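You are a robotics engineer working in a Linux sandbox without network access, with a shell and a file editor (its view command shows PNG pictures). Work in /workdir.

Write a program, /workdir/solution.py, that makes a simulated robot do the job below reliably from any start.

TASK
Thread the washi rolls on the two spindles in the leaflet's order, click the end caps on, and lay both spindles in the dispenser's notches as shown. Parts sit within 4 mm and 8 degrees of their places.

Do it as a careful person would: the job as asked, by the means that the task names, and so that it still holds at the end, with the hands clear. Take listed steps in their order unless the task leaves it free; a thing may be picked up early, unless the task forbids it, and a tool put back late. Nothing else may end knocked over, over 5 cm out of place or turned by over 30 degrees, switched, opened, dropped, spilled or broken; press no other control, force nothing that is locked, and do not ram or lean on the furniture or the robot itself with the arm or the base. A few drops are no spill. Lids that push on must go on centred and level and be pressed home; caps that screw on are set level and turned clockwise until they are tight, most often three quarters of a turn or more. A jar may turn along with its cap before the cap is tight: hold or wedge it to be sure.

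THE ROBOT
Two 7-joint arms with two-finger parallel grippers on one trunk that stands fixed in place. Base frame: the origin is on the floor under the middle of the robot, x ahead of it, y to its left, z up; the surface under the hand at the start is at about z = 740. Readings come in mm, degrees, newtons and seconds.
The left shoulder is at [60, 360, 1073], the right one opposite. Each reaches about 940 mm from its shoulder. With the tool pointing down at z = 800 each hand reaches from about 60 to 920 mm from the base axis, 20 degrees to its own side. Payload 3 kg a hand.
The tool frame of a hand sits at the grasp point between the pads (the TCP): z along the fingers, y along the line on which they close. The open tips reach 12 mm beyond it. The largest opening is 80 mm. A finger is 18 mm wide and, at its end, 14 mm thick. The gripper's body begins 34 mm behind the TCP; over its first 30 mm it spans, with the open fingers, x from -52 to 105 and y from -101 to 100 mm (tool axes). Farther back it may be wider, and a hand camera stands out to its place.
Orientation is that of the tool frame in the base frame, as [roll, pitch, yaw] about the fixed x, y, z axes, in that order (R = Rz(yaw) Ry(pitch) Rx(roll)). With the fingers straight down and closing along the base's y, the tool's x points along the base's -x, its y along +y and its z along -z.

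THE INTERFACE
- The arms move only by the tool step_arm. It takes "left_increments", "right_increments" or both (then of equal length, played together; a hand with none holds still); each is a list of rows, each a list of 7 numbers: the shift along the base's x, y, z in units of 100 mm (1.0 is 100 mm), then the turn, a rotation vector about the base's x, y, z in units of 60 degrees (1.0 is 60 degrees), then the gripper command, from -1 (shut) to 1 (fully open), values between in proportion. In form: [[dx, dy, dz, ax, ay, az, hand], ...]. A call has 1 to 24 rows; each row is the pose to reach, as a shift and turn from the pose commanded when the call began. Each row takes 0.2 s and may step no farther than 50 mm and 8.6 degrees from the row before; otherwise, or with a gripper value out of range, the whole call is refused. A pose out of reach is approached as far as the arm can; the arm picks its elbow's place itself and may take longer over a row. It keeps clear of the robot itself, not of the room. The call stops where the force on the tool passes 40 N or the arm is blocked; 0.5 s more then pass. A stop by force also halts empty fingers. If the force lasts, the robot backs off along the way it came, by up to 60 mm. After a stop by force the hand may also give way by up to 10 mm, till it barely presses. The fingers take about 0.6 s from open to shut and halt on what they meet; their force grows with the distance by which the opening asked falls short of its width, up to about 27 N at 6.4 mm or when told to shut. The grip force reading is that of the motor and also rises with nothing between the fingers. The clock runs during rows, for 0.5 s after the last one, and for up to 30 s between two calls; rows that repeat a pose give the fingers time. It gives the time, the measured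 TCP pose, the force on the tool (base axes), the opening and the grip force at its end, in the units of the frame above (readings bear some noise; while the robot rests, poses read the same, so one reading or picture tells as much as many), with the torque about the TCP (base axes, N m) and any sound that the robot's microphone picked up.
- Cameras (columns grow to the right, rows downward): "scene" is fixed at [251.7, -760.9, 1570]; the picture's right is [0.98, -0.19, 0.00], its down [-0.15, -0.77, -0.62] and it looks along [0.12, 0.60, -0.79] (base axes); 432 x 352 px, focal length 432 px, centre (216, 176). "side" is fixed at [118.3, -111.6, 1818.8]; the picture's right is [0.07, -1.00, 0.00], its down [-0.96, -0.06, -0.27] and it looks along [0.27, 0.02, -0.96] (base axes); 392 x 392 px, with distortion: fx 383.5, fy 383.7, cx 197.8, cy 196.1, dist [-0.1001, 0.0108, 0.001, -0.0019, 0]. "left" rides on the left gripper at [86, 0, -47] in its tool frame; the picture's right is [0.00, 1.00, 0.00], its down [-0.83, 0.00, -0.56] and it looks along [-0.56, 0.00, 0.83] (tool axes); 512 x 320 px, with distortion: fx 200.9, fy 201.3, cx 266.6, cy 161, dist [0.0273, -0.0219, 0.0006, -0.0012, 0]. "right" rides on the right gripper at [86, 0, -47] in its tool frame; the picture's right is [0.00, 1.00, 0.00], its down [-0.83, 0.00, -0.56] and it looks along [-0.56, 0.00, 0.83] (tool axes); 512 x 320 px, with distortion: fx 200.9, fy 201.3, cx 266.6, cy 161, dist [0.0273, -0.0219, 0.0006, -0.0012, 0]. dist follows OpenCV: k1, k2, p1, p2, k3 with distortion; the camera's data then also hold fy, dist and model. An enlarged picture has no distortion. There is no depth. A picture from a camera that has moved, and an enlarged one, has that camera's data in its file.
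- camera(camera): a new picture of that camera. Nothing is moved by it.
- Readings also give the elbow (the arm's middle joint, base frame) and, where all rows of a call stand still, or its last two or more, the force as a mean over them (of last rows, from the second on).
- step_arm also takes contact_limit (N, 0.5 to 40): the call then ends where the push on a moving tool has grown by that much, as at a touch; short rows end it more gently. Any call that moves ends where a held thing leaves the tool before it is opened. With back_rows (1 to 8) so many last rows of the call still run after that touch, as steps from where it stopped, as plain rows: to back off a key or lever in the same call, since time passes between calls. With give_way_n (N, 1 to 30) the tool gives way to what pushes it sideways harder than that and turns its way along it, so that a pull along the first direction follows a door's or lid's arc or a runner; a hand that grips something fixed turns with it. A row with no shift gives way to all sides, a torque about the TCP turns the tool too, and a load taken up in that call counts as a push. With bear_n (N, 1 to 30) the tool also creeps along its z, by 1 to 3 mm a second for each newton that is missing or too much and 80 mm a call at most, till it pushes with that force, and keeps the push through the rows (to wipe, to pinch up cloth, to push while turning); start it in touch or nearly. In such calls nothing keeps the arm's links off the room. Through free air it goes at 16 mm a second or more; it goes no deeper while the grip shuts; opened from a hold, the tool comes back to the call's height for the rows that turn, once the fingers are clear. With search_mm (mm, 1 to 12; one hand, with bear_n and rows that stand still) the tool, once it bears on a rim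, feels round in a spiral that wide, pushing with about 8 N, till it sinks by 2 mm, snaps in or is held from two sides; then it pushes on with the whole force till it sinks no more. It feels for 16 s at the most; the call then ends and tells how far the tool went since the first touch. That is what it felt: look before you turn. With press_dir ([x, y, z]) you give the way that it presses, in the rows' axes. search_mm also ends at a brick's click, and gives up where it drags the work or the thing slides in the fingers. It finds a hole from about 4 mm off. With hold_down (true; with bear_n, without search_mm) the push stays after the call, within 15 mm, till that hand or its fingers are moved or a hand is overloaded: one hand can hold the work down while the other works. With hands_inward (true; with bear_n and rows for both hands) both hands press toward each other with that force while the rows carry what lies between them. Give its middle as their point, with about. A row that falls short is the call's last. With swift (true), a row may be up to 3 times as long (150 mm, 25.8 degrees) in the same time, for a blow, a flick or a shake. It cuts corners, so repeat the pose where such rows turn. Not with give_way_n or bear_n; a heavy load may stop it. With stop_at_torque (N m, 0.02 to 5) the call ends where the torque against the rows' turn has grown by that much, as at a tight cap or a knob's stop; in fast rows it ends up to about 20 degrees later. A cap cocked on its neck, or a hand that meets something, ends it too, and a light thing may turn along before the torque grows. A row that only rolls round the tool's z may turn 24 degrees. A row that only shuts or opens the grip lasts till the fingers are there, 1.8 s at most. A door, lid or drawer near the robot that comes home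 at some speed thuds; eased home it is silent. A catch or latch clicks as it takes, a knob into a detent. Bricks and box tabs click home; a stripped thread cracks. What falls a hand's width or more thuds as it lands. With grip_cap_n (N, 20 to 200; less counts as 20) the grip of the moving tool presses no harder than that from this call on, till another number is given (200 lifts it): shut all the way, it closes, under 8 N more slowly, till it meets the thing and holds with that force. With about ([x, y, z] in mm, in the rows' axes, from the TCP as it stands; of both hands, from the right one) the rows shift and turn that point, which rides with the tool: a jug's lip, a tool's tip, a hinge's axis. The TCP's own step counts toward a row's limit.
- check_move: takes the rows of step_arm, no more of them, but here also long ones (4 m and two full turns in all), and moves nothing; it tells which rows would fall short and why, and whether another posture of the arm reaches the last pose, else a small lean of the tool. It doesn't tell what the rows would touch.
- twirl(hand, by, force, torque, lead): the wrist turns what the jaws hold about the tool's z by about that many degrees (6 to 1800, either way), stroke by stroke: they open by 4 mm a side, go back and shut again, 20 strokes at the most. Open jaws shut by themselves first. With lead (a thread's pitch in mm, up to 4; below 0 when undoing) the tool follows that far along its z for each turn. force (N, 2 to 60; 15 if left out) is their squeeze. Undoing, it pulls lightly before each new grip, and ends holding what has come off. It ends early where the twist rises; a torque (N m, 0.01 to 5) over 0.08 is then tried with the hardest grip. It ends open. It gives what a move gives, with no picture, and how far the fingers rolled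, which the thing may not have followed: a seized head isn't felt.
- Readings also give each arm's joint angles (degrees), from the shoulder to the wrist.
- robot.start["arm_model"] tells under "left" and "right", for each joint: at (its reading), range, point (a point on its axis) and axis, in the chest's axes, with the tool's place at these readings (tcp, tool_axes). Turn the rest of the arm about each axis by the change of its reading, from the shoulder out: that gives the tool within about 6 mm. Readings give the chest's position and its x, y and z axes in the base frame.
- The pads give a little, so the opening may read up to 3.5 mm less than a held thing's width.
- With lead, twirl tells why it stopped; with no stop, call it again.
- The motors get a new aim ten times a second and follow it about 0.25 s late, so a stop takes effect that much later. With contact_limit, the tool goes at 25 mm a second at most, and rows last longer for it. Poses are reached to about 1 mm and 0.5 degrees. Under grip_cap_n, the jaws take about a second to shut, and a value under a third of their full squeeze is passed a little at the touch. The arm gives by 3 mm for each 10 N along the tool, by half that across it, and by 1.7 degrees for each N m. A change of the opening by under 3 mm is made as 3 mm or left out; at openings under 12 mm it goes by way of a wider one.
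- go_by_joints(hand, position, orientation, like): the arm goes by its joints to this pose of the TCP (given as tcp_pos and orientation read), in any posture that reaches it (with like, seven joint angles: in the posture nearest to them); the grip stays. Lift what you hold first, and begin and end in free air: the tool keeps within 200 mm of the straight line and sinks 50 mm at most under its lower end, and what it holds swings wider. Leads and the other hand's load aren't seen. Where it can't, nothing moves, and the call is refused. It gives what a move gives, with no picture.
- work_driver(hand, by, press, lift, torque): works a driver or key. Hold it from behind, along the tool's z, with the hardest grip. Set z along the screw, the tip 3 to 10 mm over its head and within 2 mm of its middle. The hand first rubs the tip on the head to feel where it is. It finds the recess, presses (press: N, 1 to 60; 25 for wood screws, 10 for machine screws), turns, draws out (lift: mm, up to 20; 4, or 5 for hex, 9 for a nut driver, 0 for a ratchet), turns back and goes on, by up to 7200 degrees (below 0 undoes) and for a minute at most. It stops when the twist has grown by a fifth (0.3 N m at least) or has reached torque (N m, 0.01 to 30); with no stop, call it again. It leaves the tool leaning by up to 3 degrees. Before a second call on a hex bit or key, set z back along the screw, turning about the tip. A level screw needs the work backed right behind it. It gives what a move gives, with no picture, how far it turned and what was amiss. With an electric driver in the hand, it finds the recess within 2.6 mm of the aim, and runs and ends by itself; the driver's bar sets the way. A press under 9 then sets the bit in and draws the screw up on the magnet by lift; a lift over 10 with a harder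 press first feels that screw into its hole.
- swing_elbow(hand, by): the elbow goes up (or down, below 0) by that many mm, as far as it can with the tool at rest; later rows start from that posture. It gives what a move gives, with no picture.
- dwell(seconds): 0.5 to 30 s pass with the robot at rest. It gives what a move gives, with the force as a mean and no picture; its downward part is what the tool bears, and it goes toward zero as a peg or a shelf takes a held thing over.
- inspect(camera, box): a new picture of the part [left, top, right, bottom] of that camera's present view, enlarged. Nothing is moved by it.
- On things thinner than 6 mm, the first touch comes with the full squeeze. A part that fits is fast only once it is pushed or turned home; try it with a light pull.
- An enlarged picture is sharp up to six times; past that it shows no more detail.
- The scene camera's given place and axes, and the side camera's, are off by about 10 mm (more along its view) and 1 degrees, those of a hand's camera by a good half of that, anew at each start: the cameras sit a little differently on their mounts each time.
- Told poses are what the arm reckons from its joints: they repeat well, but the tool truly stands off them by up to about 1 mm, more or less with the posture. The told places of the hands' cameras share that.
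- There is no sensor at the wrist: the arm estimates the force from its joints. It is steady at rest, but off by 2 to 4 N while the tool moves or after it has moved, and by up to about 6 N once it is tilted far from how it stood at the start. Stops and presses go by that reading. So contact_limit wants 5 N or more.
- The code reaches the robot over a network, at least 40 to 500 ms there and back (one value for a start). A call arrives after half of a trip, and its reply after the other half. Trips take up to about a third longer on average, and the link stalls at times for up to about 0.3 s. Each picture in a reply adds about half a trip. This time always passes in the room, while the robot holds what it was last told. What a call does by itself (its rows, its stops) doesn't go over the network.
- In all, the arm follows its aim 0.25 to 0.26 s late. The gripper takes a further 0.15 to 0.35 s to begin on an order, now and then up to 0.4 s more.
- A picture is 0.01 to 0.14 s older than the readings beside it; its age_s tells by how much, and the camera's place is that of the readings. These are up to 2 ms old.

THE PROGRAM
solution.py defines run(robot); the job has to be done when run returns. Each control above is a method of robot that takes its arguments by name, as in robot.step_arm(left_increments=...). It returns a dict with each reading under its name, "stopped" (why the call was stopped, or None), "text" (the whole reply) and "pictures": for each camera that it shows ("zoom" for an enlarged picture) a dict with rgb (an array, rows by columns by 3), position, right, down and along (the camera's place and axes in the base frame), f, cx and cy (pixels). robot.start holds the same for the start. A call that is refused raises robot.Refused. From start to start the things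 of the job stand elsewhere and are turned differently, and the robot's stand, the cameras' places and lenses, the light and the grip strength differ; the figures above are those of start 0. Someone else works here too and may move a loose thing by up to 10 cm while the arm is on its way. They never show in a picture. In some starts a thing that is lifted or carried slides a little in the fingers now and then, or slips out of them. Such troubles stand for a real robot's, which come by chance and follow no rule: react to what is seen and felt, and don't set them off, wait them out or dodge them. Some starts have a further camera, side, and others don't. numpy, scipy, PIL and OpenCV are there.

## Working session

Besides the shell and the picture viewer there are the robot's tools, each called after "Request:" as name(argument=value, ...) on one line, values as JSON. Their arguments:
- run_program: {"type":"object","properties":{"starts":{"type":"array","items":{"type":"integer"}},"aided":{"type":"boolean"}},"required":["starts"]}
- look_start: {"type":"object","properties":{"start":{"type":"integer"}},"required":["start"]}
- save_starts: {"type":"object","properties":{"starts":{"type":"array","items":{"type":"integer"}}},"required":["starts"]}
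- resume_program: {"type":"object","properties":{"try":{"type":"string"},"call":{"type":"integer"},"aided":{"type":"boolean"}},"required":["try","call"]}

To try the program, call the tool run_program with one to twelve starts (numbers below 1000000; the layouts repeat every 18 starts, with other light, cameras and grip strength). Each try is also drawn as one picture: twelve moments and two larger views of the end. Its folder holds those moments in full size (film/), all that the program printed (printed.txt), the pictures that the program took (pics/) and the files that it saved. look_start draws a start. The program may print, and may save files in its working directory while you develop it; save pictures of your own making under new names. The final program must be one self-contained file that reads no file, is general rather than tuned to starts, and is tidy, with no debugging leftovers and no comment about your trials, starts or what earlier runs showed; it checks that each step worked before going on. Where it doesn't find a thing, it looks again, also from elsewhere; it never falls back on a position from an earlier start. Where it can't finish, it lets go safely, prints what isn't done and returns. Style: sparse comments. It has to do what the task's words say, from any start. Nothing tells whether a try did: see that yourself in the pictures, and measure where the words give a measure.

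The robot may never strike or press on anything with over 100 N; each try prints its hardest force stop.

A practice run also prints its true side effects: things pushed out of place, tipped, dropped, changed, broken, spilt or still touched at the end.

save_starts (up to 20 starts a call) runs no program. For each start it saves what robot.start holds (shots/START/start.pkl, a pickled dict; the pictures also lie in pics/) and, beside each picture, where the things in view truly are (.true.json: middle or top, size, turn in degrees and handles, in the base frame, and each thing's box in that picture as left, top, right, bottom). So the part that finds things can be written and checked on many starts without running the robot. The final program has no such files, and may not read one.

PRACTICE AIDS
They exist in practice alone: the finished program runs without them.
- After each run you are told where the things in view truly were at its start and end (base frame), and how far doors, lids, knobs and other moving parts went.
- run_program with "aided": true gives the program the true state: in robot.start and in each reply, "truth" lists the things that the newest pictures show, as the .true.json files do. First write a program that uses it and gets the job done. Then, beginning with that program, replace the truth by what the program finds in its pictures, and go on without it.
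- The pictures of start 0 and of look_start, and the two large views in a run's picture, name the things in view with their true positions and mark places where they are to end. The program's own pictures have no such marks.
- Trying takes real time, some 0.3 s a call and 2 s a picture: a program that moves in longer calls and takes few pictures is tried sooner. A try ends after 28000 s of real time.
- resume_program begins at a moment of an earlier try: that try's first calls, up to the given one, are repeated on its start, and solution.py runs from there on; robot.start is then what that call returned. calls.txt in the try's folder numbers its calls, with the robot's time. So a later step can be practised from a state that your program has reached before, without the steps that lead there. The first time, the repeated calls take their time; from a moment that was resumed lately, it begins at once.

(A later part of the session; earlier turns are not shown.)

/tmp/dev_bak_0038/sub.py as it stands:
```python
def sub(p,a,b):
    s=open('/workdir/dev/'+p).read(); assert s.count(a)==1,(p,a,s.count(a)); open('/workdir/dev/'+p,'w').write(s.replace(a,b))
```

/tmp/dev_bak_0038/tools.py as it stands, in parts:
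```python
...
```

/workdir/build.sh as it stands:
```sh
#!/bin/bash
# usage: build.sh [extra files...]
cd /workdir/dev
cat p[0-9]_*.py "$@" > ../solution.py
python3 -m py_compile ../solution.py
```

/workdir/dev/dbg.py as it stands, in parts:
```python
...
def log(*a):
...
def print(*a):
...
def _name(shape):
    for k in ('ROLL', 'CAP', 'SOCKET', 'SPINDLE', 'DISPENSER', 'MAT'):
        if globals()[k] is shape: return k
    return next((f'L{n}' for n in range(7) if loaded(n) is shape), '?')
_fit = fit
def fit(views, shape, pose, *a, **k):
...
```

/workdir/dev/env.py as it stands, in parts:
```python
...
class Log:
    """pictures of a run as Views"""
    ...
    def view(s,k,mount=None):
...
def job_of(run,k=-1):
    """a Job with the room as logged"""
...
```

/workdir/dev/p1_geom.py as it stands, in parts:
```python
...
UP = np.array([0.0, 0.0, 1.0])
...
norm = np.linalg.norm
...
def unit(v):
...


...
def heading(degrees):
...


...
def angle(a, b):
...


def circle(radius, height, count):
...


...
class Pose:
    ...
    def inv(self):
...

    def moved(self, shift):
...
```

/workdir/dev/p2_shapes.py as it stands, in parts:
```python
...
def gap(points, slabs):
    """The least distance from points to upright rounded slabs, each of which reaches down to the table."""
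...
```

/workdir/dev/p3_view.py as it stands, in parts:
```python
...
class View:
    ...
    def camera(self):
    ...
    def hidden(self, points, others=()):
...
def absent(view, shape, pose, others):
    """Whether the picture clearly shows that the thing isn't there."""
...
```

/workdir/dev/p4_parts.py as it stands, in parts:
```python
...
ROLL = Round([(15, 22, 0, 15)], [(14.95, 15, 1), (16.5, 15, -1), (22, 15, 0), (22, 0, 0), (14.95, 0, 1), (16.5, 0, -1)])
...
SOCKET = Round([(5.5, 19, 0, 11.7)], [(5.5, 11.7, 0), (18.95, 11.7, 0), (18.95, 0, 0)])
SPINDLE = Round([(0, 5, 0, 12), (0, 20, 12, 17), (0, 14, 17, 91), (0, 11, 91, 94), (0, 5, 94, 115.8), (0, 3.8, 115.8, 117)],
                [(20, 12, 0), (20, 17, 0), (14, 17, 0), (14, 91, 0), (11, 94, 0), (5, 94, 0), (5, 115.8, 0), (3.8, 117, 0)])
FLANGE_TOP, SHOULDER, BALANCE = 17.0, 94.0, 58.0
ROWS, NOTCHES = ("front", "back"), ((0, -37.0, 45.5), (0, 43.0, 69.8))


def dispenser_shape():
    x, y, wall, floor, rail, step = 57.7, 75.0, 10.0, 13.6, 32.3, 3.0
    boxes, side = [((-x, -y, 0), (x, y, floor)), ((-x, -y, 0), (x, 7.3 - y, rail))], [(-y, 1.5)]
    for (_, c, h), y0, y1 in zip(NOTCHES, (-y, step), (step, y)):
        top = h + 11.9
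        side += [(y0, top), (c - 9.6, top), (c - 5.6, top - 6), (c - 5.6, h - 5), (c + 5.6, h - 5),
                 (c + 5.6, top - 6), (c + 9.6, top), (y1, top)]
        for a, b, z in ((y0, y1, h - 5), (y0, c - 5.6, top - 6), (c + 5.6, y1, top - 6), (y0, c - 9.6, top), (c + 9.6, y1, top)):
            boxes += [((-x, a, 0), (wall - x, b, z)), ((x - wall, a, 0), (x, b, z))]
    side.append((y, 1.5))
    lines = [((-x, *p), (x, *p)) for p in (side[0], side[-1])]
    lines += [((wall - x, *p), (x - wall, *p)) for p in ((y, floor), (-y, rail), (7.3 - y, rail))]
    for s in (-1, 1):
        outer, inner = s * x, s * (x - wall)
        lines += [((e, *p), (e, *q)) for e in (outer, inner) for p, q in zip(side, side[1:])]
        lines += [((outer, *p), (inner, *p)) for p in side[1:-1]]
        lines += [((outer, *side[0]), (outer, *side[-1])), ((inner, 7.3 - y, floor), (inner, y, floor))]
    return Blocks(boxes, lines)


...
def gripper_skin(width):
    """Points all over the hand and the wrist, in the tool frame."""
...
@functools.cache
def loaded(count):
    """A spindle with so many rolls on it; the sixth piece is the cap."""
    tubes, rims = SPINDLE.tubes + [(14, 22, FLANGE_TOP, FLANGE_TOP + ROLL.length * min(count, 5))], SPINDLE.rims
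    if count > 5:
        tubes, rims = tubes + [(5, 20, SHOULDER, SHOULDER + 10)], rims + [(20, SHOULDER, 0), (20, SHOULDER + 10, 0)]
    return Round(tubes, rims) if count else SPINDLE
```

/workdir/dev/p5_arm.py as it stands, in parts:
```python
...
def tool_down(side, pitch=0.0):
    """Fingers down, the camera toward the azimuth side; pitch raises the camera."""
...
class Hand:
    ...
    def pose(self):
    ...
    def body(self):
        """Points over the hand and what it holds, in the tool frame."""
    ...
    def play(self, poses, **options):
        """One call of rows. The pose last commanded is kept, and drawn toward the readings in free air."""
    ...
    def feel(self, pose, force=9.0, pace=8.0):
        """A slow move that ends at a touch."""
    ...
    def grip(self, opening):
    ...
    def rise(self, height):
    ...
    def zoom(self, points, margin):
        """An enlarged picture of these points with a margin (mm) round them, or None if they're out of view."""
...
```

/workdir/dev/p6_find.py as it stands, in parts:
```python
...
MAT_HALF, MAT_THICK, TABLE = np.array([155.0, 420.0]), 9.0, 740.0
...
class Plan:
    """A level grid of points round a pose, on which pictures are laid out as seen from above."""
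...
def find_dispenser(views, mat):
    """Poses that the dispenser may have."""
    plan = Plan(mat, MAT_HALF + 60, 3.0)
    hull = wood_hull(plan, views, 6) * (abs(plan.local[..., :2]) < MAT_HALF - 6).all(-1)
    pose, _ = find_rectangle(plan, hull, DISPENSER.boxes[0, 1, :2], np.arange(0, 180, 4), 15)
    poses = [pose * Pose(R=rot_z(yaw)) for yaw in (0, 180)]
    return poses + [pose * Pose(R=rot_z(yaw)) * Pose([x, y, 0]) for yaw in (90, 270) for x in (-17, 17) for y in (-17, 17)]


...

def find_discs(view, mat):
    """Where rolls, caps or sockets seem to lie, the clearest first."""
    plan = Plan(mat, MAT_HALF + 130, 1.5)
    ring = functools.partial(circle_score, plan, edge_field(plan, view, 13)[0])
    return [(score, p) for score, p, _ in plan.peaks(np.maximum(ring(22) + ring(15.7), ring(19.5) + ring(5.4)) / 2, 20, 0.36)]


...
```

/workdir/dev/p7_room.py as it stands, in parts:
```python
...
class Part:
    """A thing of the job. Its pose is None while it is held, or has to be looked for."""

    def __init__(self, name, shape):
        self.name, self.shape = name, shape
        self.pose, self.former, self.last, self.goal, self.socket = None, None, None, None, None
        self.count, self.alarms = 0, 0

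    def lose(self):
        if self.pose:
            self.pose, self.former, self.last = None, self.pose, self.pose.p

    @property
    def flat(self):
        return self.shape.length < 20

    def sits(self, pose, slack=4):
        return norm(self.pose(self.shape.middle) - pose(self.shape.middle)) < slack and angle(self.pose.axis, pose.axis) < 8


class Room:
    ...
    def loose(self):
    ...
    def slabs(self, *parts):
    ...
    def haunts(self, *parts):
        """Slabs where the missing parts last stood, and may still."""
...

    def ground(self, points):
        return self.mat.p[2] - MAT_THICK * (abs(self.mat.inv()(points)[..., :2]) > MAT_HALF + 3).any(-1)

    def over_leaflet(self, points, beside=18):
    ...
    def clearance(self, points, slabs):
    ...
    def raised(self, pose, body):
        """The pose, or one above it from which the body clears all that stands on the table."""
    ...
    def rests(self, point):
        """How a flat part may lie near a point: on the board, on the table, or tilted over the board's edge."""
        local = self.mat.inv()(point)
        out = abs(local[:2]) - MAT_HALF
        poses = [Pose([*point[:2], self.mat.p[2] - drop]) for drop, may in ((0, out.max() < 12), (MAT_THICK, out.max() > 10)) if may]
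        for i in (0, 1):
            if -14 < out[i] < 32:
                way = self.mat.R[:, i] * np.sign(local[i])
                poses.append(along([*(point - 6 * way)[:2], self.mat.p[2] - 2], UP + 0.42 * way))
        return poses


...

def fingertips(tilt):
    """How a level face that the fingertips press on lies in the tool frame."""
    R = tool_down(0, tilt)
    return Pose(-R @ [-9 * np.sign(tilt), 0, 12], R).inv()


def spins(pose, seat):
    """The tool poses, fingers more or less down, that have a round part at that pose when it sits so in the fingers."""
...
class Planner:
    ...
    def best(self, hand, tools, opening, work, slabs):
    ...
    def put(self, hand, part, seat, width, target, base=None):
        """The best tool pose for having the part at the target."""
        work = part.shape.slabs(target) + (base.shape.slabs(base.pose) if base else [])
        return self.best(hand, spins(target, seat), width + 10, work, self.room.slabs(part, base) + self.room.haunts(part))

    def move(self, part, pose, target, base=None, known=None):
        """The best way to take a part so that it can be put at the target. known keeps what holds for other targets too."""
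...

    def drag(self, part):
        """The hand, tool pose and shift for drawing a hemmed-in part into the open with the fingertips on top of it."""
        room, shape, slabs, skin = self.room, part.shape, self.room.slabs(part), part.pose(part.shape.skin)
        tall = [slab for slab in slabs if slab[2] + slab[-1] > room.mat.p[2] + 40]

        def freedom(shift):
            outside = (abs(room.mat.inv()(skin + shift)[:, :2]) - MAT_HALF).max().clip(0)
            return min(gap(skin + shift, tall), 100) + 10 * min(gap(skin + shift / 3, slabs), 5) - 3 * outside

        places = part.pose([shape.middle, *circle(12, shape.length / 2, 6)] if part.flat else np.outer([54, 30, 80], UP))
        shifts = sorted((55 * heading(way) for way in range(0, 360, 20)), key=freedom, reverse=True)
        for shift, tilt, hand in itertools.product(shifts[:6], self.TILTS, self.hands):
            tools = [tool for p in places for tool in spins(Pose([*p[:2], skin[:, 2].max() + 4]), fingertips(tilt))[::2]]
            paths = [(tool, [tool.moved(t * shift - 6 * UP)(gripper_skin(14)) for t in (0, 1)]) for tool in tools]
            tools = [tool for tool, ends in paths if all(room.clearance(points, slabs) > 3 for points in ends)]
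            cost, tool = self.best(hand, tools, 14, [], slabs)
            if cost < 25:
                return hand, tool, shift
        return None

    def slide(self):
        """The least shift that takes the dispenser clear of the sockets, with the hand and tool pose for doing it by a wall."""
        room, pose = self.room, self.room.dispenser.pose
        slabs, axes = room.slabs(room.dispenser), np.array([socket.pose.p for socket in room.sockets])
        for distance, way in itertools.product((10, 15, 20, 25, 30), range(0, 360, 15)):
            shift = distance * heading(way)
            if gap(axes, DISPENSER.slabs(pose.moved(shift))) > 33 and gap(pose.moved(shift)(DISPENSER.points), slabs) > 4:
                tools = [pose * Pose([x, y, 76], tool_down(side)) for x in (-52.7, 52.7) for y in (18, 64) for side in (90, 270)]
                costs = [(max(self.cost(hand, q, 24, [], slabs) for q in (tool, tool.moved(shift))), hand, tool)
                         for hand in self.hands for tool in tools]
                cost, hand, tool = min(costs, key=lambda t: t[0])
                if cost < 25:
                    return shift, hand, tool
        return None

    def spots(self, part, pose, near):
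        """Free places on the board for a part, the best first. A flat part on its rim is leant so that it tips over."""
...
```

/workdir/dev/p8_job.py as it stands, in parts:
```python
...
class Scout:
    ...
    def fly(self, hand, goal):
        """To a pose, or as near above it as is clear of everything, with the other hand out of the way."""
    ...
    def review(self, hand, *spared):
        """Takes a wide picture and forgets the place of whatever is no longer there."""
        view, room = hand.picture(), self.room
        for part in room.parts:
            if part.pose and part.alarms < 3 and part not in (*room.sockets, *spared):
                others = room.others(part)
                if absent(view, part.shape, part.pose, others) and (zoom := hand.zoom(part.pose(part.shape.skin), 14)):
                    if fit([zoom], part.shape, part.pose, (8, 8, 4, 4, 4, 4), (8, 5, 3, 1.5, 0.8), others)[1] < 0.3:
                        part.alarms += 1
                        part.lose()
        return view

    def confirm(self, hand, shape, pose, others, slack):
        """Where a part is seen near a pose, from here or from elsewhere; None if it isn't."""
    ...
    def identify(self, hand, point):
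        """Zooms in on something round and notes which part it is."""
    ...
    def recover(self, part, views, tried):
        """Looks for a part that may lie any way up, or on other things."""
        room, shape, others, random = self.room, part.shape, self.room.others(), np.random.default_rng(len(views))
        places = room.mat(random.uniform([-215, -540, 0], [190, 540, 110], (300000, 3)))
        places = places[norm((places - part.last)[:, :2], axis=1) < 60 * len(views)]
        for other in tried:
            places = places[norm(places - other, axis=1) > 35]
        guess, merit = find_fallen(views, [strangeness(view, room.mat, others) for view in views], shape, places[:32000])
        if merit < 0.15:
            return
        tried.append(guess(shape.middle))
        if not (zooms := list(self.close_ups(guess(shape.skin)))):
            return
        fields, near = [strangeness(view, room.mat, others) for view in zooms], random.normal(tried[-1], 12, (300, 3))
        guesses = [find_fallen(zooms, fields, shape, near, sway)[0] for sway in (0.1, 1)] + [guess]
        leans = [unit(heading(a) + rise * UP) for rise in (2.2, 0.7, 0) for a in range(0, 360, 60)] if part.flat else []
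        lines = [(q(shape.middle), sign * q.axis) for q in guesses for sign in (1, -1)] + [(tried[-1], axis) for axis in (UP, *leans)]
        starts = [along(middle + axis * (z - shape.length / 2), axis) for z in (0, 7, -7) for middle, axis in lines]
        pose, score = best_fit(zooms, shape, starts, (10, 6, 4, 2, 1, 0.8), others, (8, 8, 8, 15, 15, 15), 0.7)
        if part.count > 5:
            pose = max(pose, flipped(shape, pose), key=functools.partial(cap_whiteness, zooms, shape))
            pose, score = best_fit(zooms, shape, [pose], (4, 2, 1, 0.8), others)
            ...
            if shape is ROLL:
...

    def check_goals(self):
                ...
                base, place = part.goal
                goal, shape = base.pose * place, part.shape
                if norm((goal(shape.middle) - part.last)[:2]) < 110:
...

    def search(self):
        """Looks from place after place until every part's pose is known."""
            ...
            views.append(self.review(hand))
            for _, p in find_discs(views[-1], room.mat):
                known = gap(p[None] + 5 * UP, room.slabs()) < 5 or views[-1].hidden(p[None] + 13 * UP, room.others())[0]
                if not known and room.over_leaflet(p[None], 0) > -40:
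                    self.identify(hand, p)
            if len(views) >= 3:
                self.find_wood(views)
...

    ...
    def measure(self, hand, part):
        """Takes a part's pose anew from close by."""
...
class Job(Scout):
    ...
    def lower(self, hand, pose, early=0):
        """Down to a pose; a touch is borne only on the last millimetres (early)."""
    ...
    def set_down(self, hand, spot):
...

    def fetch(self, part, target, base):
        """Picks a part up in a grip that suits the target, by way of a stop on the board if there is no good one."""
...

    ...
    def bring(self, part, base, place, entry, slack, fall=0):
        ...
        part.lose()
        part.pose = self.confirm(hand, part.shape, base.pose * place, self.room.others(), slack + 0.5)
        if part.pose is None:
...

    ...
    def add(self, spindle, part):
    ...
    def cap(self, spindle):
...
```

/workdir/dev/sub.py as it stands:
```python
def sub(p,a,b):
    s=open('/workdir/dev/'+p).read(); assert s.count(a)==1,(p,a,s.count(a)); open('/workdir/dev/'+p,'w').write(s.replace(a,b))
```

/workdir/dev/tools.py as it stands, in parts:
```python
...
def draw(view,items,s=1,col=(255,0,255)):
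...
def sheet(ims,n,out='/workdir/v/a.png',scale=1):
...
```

```bash
cd /workdir/dev; cp -r /workdir/dev /tmp/dev_bak_017; cat > /tmp/e1.py <<'E'
from sub import sub
# kit
sub('p4_parts.py','''FLANGE_TOP, SHOULDER, BALANCE = 17.0, 94.0, 58.0
''','''FLANGE_TOP, SHOULDER, BALANCE = 17.0, 94.0, 58.0
DISPENSER_HALF, FLOOR = np.array([57.7, 75.0]), 13.6
''')
sub('p4_parts.py','''    x, y, wall, floor, rail, step = 57.7, 75.0, 10.0, 13.6, 32.3, 3.0
    boxes, side = [((-x, -y, 0), (x, y, floor)),''','''    (x, y), wall, rail, step = DISPENSER_HALF, 10.0, 32.3, 3.0
    boxes, side = [((-x, -y, 0), (x, y, FLOOR)),''')
sub('p4_parts.py','for p in ((y, floor), (-y, rail)','for p in ((y, FLOOR), (-y, rail)')
sub('p4_parts.py','((inner, 7.3 - y, floor), (inner, y, floor))','((inner, 7.3 - y, FLOOR), (inner, y, FLOOR))')
sub('p4_parts.py','''def loaded(count):
    """A spindle with so many rolls on it; the sixth piece is the cap."""
    tubes, rims = SPINDLE.tubes + [(14, 22, FLANGE_TOP, FLANGE_TOP + ROLL.length * min(count, 5))], SPINDLE.rims
''','''def loaded(count, rough=False):
    """A spindle with so many rolls on it; the sixth piece is the cap. The rolls have play, so only a rough shape has their rims."""
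    top = FLANGE_TOP + ROLL.length * min(count, 5)
    tubes, rims = SPINDLE.tubes + [(14, 22, FLANGE_TOP, top)], SPINDLE.rims + rough * [(r, top, kind) for r, _, kind in ROLL.rims[:3]]
''')
sub('p6_find.py','DISPENSER.boxes[0, 1, :2]','DISPENSER_HALF')
sub('p6_find.py','''def find_discs(view, mat):
    """Where rolls, caps or sockets seem to lie, the clearest first."""
    plan = Plan(mat, MAT_HALF + 130, 1.5)''','''def find_discs(view, ground, half=MAT_HALF + 130):
    """Where rolls, caps or sockets seem to lie on level ground, the clearest first."""
    plan = Plan(ground, half, 1.5)''')
# room
sub('p7_room.py','''    def sits(self, pose, slack=4):''','''    @property
    def rough(self):
        """The shape by which it is looked for."""
        return loaded(self.count, True) if self.count else self.shape

    def sits(self, pose, slack=4):''')
sub('p7_room.py','''    def ground(self, points):
        return self.mat.p[2] - MAT_THICK * (abs(self.mat.inv()(points)[..., :2]) > MAT_HALF + 3).any(-1)
''','''    def in_dispenser(self, points):
        return self.dispenser.pose is not None and (abs(self.dispenser.pose.inv()(points)[..., :2]) < DISPENSER_HALF).all(-1)

    def ground(self, points):
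        off_board = (abs(self.mat.inv()(points)[..., :2]) > MAT_HALF + 3).any(-1)
        return self.mat.p[2] + np.where(self.in_dispenser(points), FLOOR, -MAT_THICK * off_board)

    def discs(self, view):
        """Where a picture shows something round that isn't known yet."""
        discs = find_discs(view, self.mat)
        if self.dispenser.pose:
            discs += find_discs(view, self.dispenser.pose.moved(FLOOR * UP), DISPENSER_HALF + 30)
        for _, p in discs:
            known = gap(p[None] + 7 * UP, self.slabs()) < 5 or view.hidden(p[None] + 13 * UP, self.others())[0]
            if not known and abs(self.ground(p) - p[2]) < 11 and self.over_leaflet(p[None], 0) > -40:
                yield p
''')
sub('p7_room.py','''        """How a flat part may lie near a point: on the board, on the table, or tilted over the board's edge."""
''','''        """How a flat part may lie near a point: in the dispenser, on the board, on the table, or tilted over the board's edge."""
        if self.in_dispenser(point):
            return [Pose([*point[:2], self.ground(point)])]
''')
sub('p8_job.py','''            for _, p in find_discs(views[-1], room.mat):
                known = gap(p[None] + 5 * UP, room.slabs()) < 5 or views[-1].hidden(p[None] + 13 * UP, room.others())[0]
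                if not known and room.over_leaflet(p[None], 0) > -40:
                    self.identify(hand, p)
''','''            for p in room.discs(views[-1]):
                self.identify(hand, p)
''')
sub('p8_job.py','room, shape, others, random = self.room, part.shape, self.room.others()','room, shape, others, random = self.room, part.rough, self.room.others()')
sub('p8_job.py','goal, shape = base.pose * place, part.shape','goal, shape = base.pose * place, part.rough')
sub('p8_job.py','''                if absent(view, part.shape, part.pose, others) and (zoom := hand.zoom(part.pose(part.shape.skin), 14)):
                    if fit([zoom], part.shape,''','''                if absent(view, part.rough, part.pose, others) and (zoom := hand.zoom(part.pose(part.shape.skin), 14)):
                    if fit([zoom], part.rough,''')
sub('p8_job.py','self.confirm(hand, part.shape, base.pose * place','self.confirm(hand, part.rough, base.pose * place')
sub('dbg.py','for n in range(7) if loaded(n) is shape)','for n in range(7) if shape in (loaded(n), loaded(n, True)))')
E
python3 /tmp/e1.py 2>&1 || PYTHONPATH=. python3 /tmp/e1.py
cat > t_tmp.py <<'E'
from env import *
import time
job=job_of('017_start1806'); L=Log('017_start1806')
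for ks in ([240,241],[247,248],[232]):
    vs=[L.view(k) for k in ks]
    others=[o for o in job.room.others() if np.linalg.norm(o[1].p[:2]-[457.8,185])>5 or o[0] is SOCKET]
    for z in (0,6,12):
        print(ks,z,[(lambda r:(r[0].p,round(r[1],2)))(fit(vs,loaded(5,r),Pose([457.8,185,749+z]),(4,4,3,8,8,8),(5,3,1.5,.8),others)) for r in (False,True)])
for run,ks in (('017_start1809',[106,107,108]),('017_start1812',None),('017_start1800',None)):
    job=job_of(run); L=Log(run)
    for p in job.room.loose():
        if p.pose and job.room.in_dispenser(p.pose.p): print('in',p.name,p.pose.p,p.pose.axis); p.lose()
    ks=ks or [k for k,m in enumerate(L.meta) if m['tag']=='review' and not m['zoom']][-8:]
    for k in ks:
        t=time.process_time(); print(run,k,[p for p in job.room.discs(L.view(k))],round(time.process_time()-t,2))
E
python3 t_tmp.py
```

```text
Traceback (most recent call last):
  File "/tmp/e1.py", line 1, in <module>
    from sub import sub
ModuleNotFoundError: No module named 'sub'
[240, 241] 0 [(array([457.9 , 184.91, 749.04]), 0.38), (array([458.04, 184.66, 748.41]), 0.46)]
[240, 241] 6 [(array([457.95, 184.67, 755.73]), 0.33), (array([458.16, 184.87, 748.78]), 0.46)]
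[240, 241] 12 [(array([457.9 , 183.91, 759.71]), 0.31), (array([457.89, 183.84, 759.86]), 0.22)]
[247, 248] 0 [(array([458.23, 184.47, 749.13]), 0.41), (array([458.21, 184.64, 748.53]), 0.46)]
[247, 248] 6 [(array([458.72, 184.33, 755.65]), 0.34), (array([458.25, 184.71, 748.65]), 0.46)]
[247, 248] 12 [(array([458.68, 183.83, 759.25]), 0.3), (array([458.46, 183.32, 760.42]), 0.21)]
[232] 0 [(array([456.63, 190.43, 749.33]), 0.48), (array([456.49, 188.57, 749.07]), 0.48)]
[232] 6 [(array([457.73, 186.8 , 755.41]), 0.39), (array([457.95, 181.05, 754.36]), 0.4)]
[232] 12 [(array([458.8 , 186.92, 760.65]), 0.39), (array([458.46, 187.68, 760.78]), 0.33)]
017_start1809 106 [array([529.18,  -5.78, 762.37])] 0.16
017_start1809 107 [array([527.68,  -7.29, 762.37])] 0.14
017_start1809 108 [array([527.68,  -5.79, 762.37])] 0.14
017_start1812 211 [] 0.14
017_start1812 212 [array([568.85, 141.73, 748.87]), array([494.  ,  31.7 , 762.83])] 0.14
017_start1812 213 [array([568.87, 143.23, 748.87]), array([494.02,  33.2 , 762.83])] 0.14
017_start1812 214 [array([567.33, 140.25, 748.87])] 0.14
017_start1812 217 [array([570.35, 141.71, 748.87]), array([495.52,  33.18, 762.83])] 0.15
017_start1812 220 [array([568.83, 140.23, 748.87]), array([495.5 ,  31.68, 762.83])] 0.14
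017_start1812 223 [array([570.39, 144.71, 748.87]), array([495.54,  34.67, 762.83])] 0.14
017_start1812 226 [array([568.85, 141.73, 748.87]), array([494.02,  33.2 , 762.83])] 0.14
017_start1800 206 [] 0.14
017_start1800 207 [array([ 409.74, -111.19,  762.42])] 0.14
017_start1800 208 [array([ 409.74, -111.19,  762.42])] 0.15
017_start1800 209 [array([ 410.2 , -115.91,  762.44])] 0.15
017_start1800 210 [] 0.14
017_start1800 213 [array([ 411.2 , -111.52,  762.42])] 0.15
017_start1800 216 [array([ 411.2 , -111.52,  762.42])] 0.14
017_start1800 217 [array([ 410.87, -112.99,  762.43])] 0.14
```

```bash
cd /workdir/dev; cat > t_tmp.py <<'E'
from env import *
job=job_of('017_start1806'); L=Log('017_start1806')
ims=[]
for k in (240,241):
    v=L.view(k); sh=loaded(5,True)
    q,s=fit([v],sh,Pose([457.8,185,749]),(4,4,3,8,8,8),(5,3,1.5,.8))
    print(q.p,s)
    ims.append(draw(v,[(sh,q)],3)[100:800,400:1150])
sheet(ims,2)
E
python3 t_tmp.py
```

```text
[457.6  184.47 748.46] 0.46049419616814463
[458.16 184.71 748.8 ] 0.46668585894596754
```

View /workdir/v/a.png

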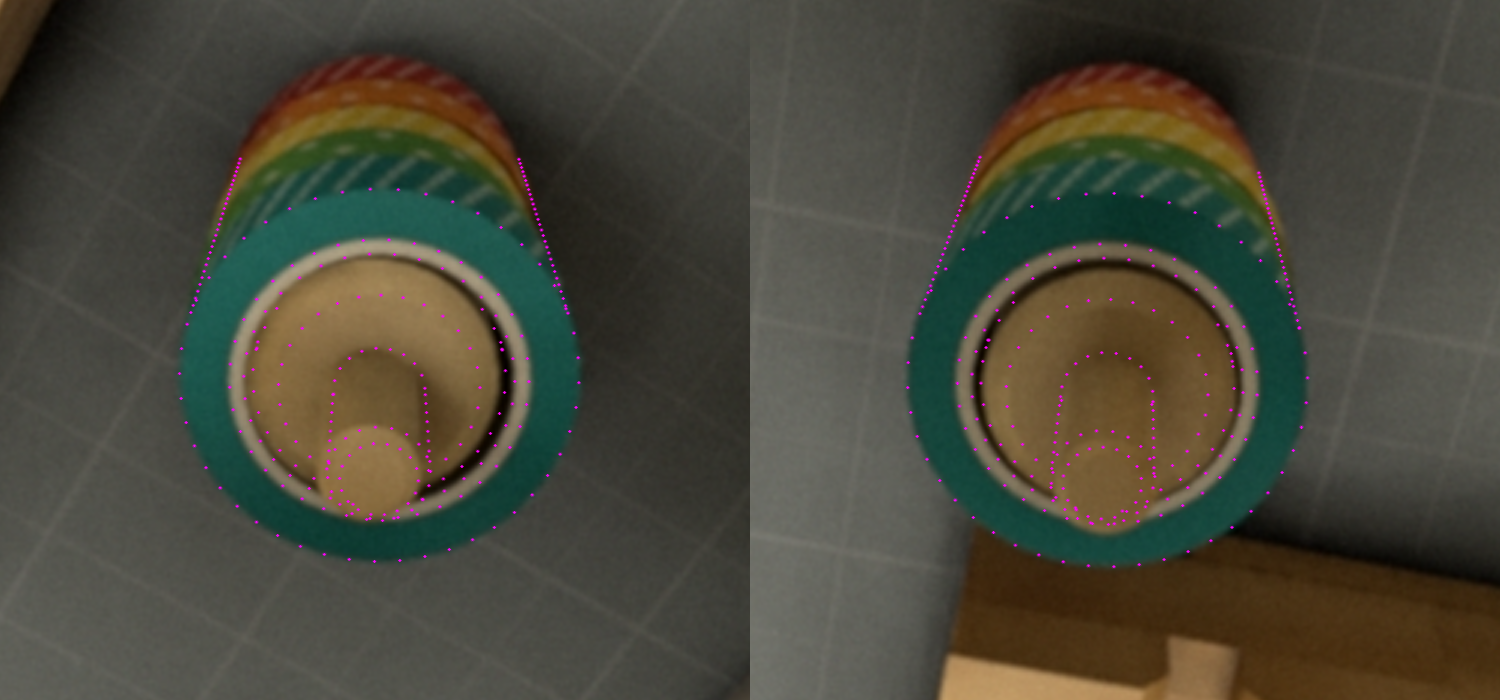

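```bash
cd /workdir/dev; cat > /tmp/e2.py <<'E'
from sub import sub
sub('p4_parts.py','''    tubes, rims = SPINDLE.tubes + [(14, 22, FLANGE_TOP, top)], SPINDLE.rims + rough * [(r, top, kind) for r, _, kind in ROLL.rims[:3]]
''','''    tubes = SPINDLE.tubes + [(14, 22, FLANGE_TOP, top)]
    rims = SPINDLE.rims[:2] + [(r, top, kind) for r, _, kind in ROLL.rims[:3]] if rough and count < 6 else SPINDLE.rims
''')
sub('p4_parts.py','''The rolls have play, so only a rough shape has their rims."""''','''Rolls have play, so their rims give only a rough pose."""''')
E
PYTHONPATH=. python3 /tmp/e2.py
cat > t_tmp.py <<'E'
from env import *
import collections
res=collections.defaultdict(list)
for run in ['017_start1806','016_start1018','016_start2027','016_start3036','016_start5054']:
    L=Log(run); last={}
    for k,m in enumerate(L.meta):
        for f in m['fits']:
            if f[0] in ('L1','L2','L3','L4','L5') and m['tag'] in ('review',) and np.random.rand()<.5:
                n=int(f[0][1]); v=L.view(k); p=Pose(f[4],f[5])
                a=[fit([v],loaded(n,r),p,(2,2,1,2,2,2),(3,1.5))[1] for r in (False,True)]
                b=[fit([v],loaded(n,r),p.moved([50,50,0]),(2,2,1,2,2,2),(3,1.5))[1] for r in (False,True)]
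                res[n].append(a+b)
for n in sorted(res): r=np.array(res[n]); print(n,len(r),'min',r.min(0),'med',np.median(r,0),'max',r.max(0))
job=job_of('017_start1806'); L=Log('017_start1806')
for ks in ([240,241],[247,248]):
    vs=[L.view(k) for k in ks]
    for z in (0,6,12):
        print(ks,z,[(lambda r:(r[0].p,round(r[1],2)))(fit(vs,loaded(5,r),Pose([457.8,185,749+z]),(4,4,3,8,8,8),(5,3,1.5,.8))) for r in (False,True)])
E
python3 t_tmp.py
```

```text
2 3 min [0.64 0.67 0.06 0.01] med [0.79 0.75 0.09 0.05] max [0.8  0.78 0.16 0.06]
3 5 min [0.61 0.58 0.   0.  ] med [0.68 0.63 0.03 0.04] max [0.71 0.67 0.13 0.12]
4 3 min [0.62 0.68 0.06 0.1 ] med [0.78 0.76 0.08 0.13] max [0.8  0.85 0.17 0.15]
5 40 min [0.39 0.44 0.   0.  ] med [0.74 0.77 0.06 0.06] max [0.8  0.86 0.21 0.11]
[240, 241] 0 [(array([457.9 , 184.91, 749.04]), 0.38), (array([458.09, 184.77, 748.35]), 0.59)]
[240, 241] 6 [(array([457.95, 184.67, 755.73]), 0.33), (array([458.11, 184.78, 748.48]), 0.59)]
[240, 241] 12 [(array([457.9 , 183.91, 759.71]), 0.31), (array([457.8 , 183.24, 761.71]), 0.26)]
[247, 248] 0 [(array([458.23, 184.47, 749.13]), 0.41), (array([458.46, 184.48, 748.5 ]), 0.59)]
[247, 248] 6 [(array([458.72, 184.33, 755.65]), 0.34), (array([458.28, 184.6 , 748.57]), 0.59)]
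[247, 248] 12 [(array([458.68, 183.83, 759.25]), 0.3), (array([458.46, 183.41, 761.03]), 0.25)]
```

```bash
cd /workdir/dev; cat > t_tmp.py <<'E'
import re,glob,collections,numpy as np
res=collections.defaultdict(list)
for f in sorted(glob.glob('/workdir/runs/01[3-7]*/log.txt')):
    pitch=None; what=None; done=set()
    for l in open(f):
        if m:=re.search(r'< move (.*) cost \S+ \w+ side \S+ pitch (\S+)',l): what,pitch=m[1].split()[-1],int(m[2])
        if (m:=re.search(r'fit measure (pic\d+) (L\d|SPINDLE) .* s=(\S+)',l)) and what in ('cap','roll') and m[1] not in done:
            done.add(m[1]); res[what,pitch].append(float(m[3]))
for k in sorted(res): print(k,len(res[k]),np.round(np.percentile(res[k],[0,5,50]),2))
E
python3 t_tmp.py
```

```text
('cap', -10) 5 [0.51 0.55 0.73]
('cap', 0) 147 [0.39 0.44 0.6 ]
('cap', 5) 3 [0.46 0.47 0.55]
('cap', 10) 59 [0.4  0.47 0.6 ]
('cap', 20) 11 [0.52 0.52 0.61]
('cap', 23) 10 [0.41 0.41 0.64]
('cap', 24) 3 [0.52 0.52 0.57]
('cap', 28) 3 [0.48 0.49 0.55]
('cap', 30) 3 [0.5  0.51 0.58]
('cap', 45) 11 [0.19 0.36 0.58]
('roll', -22) 2 [0.62 0.62 0.62]
('roll', -21) 2 [0.69 0.69 0.7 ]
('roll', -20) 8 [0.59 0.6  0.66]
('roll', -10) 26 [0.51 0.54 0.68]
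('roll', -7) 2 [0.67 0.67 0.7 ]
('roll', -5) 2 [0.64 0.64 0.66]
('roll', -3) 4 [0.59 0.59 0.64]
('roll', -1) 2 [0.7  0.7  0.74]
('roll', 0) 348 [0.37 0.54 0.67]
('roll', 1) 2 [0.73 0.73 0.74]
('roll', 4) 2 [0.68 0.68 0.7 ]
('roll', 10) 192 [0.35 0.52 0.69]
('roll', 12) 2 [0.71 0.71 0.74]
('roll', 14) 2 [0.67 0.67 0.68]
('roll', 20) 36 [0.51 0.55 0.64]
('roll', 21) 8 [0.47 0.47 0.6 ]
('roll', 22) 2 [0.62 0.62 0.62]
('roll', 23) 2 [0.54 0.54 0.56]
('roll', 25) 4 [0.69 0.69 0.72]
('roll', 30) 32 [0.5  0.56 0.64]
('roll', 45) 15 [0.12 0.3  0.62]
```

```bash
cd /workdir/dev; cat > /tmp/e3.py <<'E'
from sub import sub
sub('p7_room.py','''        return self.best(hand, spins(target, seat), width + 10, work, self.room.slabs(part, base) + self.room.haunts(part))
''','''        cost, tool = self.best(hand, spins(target, seat), width + 10, work, self.room.slabs(part, base) + self.room.haunts(part))
        hides_base = base and part.flat and angle(seat.inv()(hand.lens.camera.p), UP) < 22
        return cost + 30 * bool(hides_base), tool
''')
sub('p7_room.py','''def fingertips(tilt):
    """How a level face that the fingertips press on lies in the tool frame."""
    R = tool_down(0, tilt)
    return Pose(-R @ [-9 * np.sign(tilt), 0, 12], R).inv()
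''','''def fingertips(tilt, point=None):
    """How a level face through a point of the tool lies in the tool frame; by default, one that the fingertips press on."""
    R = tool_down(0, tilt)
    return Pose(-R @ (point or [-9 * np.sign(tilt), 0, 12]), R).inv()
''')
s=open('p7_room.py').read()
a=s.index('    def drag(self, part):'); b=s.index('    def slide(self):')
s=s[:a]+'''    def ways_out(self, part):
        """Shifts along the ground that take a hemmed-in part into the open, first those after which it can be gripped."""
        room, skin, middle = self.room, part.pose(part.shape.skin), part.pose(part.shape.middle)
        core = middle + 0.85 * (skin - middle)
        slabs = [slab for slab in room.slabs(part) if slab[2] + slab[-1] > skin[:, 2].min() + 4]
        tall = [slab for slab in slabs if slab[2] + slab[-1] > room.mat.p[2] + 40]

        def freedom(shift):
            blocked = sum(gap(core + t * shift, slabs) == 0 for t in (0.2, 0.4, 0.7, 1))
            step = abs(room.ground(core + shift) - room.ground(middle)).mean()
            return min(gap(skin + shift, tall), 80) + min(gap(skin + shift, slabs), 25) - 60 * blocked - 10 * step

        shifts = sorted((distance * heading(way) for distance in (25, 45, 70) for way in range(0, 360, 15)), key=freedom, reverse=True)
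        for shift in shifts[:16]:
            if self.move(part, part.pose.moved(shift), part.pose.moved(shift)).cost < 28:
                yield shift
        yield from shifts[:6]

    def drag(self, part):
        """The hand, opening, tool pose and shift for drawing a part into the open: by a finger in its hole, or else on its top."""
        room, shape, slabs, top = self.room, part.shape, self.room.slabs(part), part.pose(part.shape.skin)[:, 2].max()
        if part.hookable:
            places = part.pose([shape.middle])
            holds = [(opening, [0, side * (opening / 2 + 7), 6]) for opening in (36, 76) for side in (1, -1)]
        else:
            places, holds = part.pose([shape.middle, *circle(12, 5, 6)] if part.flat else np.outer([54, 30, 80], UP)), [(14, None)]
        for shift in self.ways_out(part):
            for tilt, hand, (opening, point) in itertools.product(self.TILTS, self.hands, holds):
                tools = [tool for p in places for tool in spins(Pose([*p[:2], top]), fingertips(tilt, point))[::1 if point else 2]]
                tools = [tool for tool in tools if all(room.clearance(tool(gripper_skin(opening)) + t * shift, slabs) > 3 for t in (1.1, 0.5))]
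                cost, tool = self.best(hand, tools, opening, [], slabs)
                if cost < 28:
                    return hand, opening, tool, shift
        return None

'''+s[b:]
open('p7_room.py','w').write(s)
sub('p7_room.py','''    @property
    def rough(self):''','''    @property
    def hookable(self):
        return self.shape is ROLL and self.pose.upright

    @property
    def rough(self):''')
s=open('p8_job.py').read()
a=s.index('    def drag(self, part):'); b=s.index('    def fetch(self')
s=s[:a]+'''    def drag(self, part):
        if plan := self.planner.drag(part):
            hand, hand.opening, tool, shift = plan
            hooked, planned = part.hookable, part.pose.p
            self.fly(hand, tool)
            self.measure(hand, part)
            tool = tool.moved(part.pose.p - planned)
            part.lose()
            self.lower(hand, tool.moved((0 if hooked else 4) * UP), 4)
            if hooked:
                hand.feel(hand.aim.moved(shift + 4.5 * unit(shift)), 9, 6)
                hand.move(hand.aim.moved(-4.5 * unit(shift)))
            else:
                hand.play([hand.aim] * 6, bear_n=7, press_dir=[0, 0, -1])
                hand.move(hand.aim.moved(shift), 4, bear_n=7, press_dir=[0, 0, -1])
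            part.last = part.last + shift
            hand.move(hand.aim.moved(20 * UP), 10)
            hand.rise(self.room.raised(hand.aim, hand.body()).p[2])

'''+s[b:]
open('p8_job.py','w').write(s)
E
PYTHONPATH=. python3 /tmp/e3.py
cat > t_tmp.py <<'E'
from env import *
import time
for run,pos in (('017_start1809',[528,-5.8,762.4]),('017_start1812',[495,33,762.8]),('017_start1800',[411,-111.5,762.4])):
    job=job_of(run); room=job.room
    part=room.rolls['purple' if '1800' in run else 'orange']; part.pose=Pose(pos)
    print(run,'local',room.dispenser.pose.inv()(pos))
    t=time.process_time(); w=job.planner.move(part,part.pose,part.pose); print(' move',w.cost,round(time.process_time()-t,1))
    t=time.process_time(); d=job.planner.drag(part); print(' drag',d and (d[0].name,d[1],d[2].p,d[2].axis,room.dispenser.pose.inv()(pos+d[3])),round(time.process_time()-t,1))
    if d: print('  after',job.planner.move(part,part.pose.moved(d[3]),part.pose.moved(d[3])).cost)
job=job_of('017_start1809'); room=job.room; part=room.rolls['orange']
for y in (-45,-30,-15,0,20,40,60):
    row=[]
    for x in (-25,-15,0,15,25):
        part.pose=room.dispenser.pose*Pose([x,y,FLOOR]); row.append(round(job.planner.move(part,part.pose,part.pose).cost))  if np.isfinite(job.planner.move(part,part.pose,part.pose).cost) else row.append('-')
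    print(y,row)
E
python3 t_tmp.py
```

```text
017_start1809 local [-24.67 -41.65  13.63]
 move inf 4.1
 drag ('right', 36, array([553.  ,  -6.84, 783.31]), array([ 0.  ,  0.17, -0.98]), array([ 7.31, -9.99, 13.52])) 22.8
  after 15.240727785166392
017_start1812 local [  7.   -14.02  13.57]
 move 15.284516401104487 3.2
 drag ('left', 36, array([519.44,  38.37, 783.71]), array([ 0.03, -0.17, -0.98]), array([ 0.17, 10.03, 13.58])) 48.8
  after 32.996421174850084
017_start1800 local [-17.28  43.63  13.58]
 move inf 3.4
 drag ('left', 36, array([ 435.8 , -114.82,  783.31]), array([-0.03, -0.17, -0.98]), array([-0.27, 25.3 , 13.54])) 69.6
  after 35.71679698601262
-45 ['-', '-', '-', '-', '-']
-30 ['-', '-', '-', '-', '-']
-15 [20, 16, 14, 16, 20]
0 [31, 30, 31, 30, 31]
20 [31, 30, 32, 30, 31]
40 [31, 30, 32, 30, 31]
60 [31, 30, 32, 30, 31]
```

```bash
cd /workdir/dev; PYTHONPATH=. python3 - <<'E'
from sub import sub
sub('p7_room.py','part.pose.moved(shift)).cost < 28:','part.pose.moved(shift)).cost < 40:')
sub('p7_room.py','''                if cost < 28:
                    return hand, opening''','''                if cost < 40:
                    return hand, opening''')
E
cat > box.py <<'E'

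_rng = np.random.default_rng()
def _dump(self, part, xy):
    if getattr(part, 'dumped', 0): return
    target = self.room.dispenser.pose * Pose([*xy, 140])
    hand = self.fetch(part, target, None)
    self.fly(hand, self.planner.put(hand, part, hand.seat, hand.span, target)[1])
    log('!! DROP', part.name, xy)
    hand.part, part.last, part.dumped = None, hand.pose.p, 1
    hand.grip(hand.span + 16); hand.grip(hand.span + 16)
def _out(self, part):
    builtins.print(part.name, 'at', self.room.dispenser.pose.inv()(part.pose.p), part.pose.axis)
    if not self.room.in_dispenser(part.pose.p) and part.pose.upright: return
    spot = self.planner.spots(part, Pose(), part.pose.p)[0]
    hand = self.fetch(part, spot, None)
    self.set_down(hand, spot)
    builtins.print('  out')
def _steps(self):
    room = self.room; steps = []
    for part, xy in zip([room.rolls['orange'], room.caps[0], room.rolls['brown'], room.caps[1], room.rolls['black']], [(22, -42), (-22, -44), (-20, -40), (0, -30), (22, 50)]):
        steps += [('dump', _dump, self, part, xy), ('out', _out, self, part)]
    return steps
Job.steps = _steps
E
cd ..; ./build.sh dbg.py box.py
```

```text
(no output)
```

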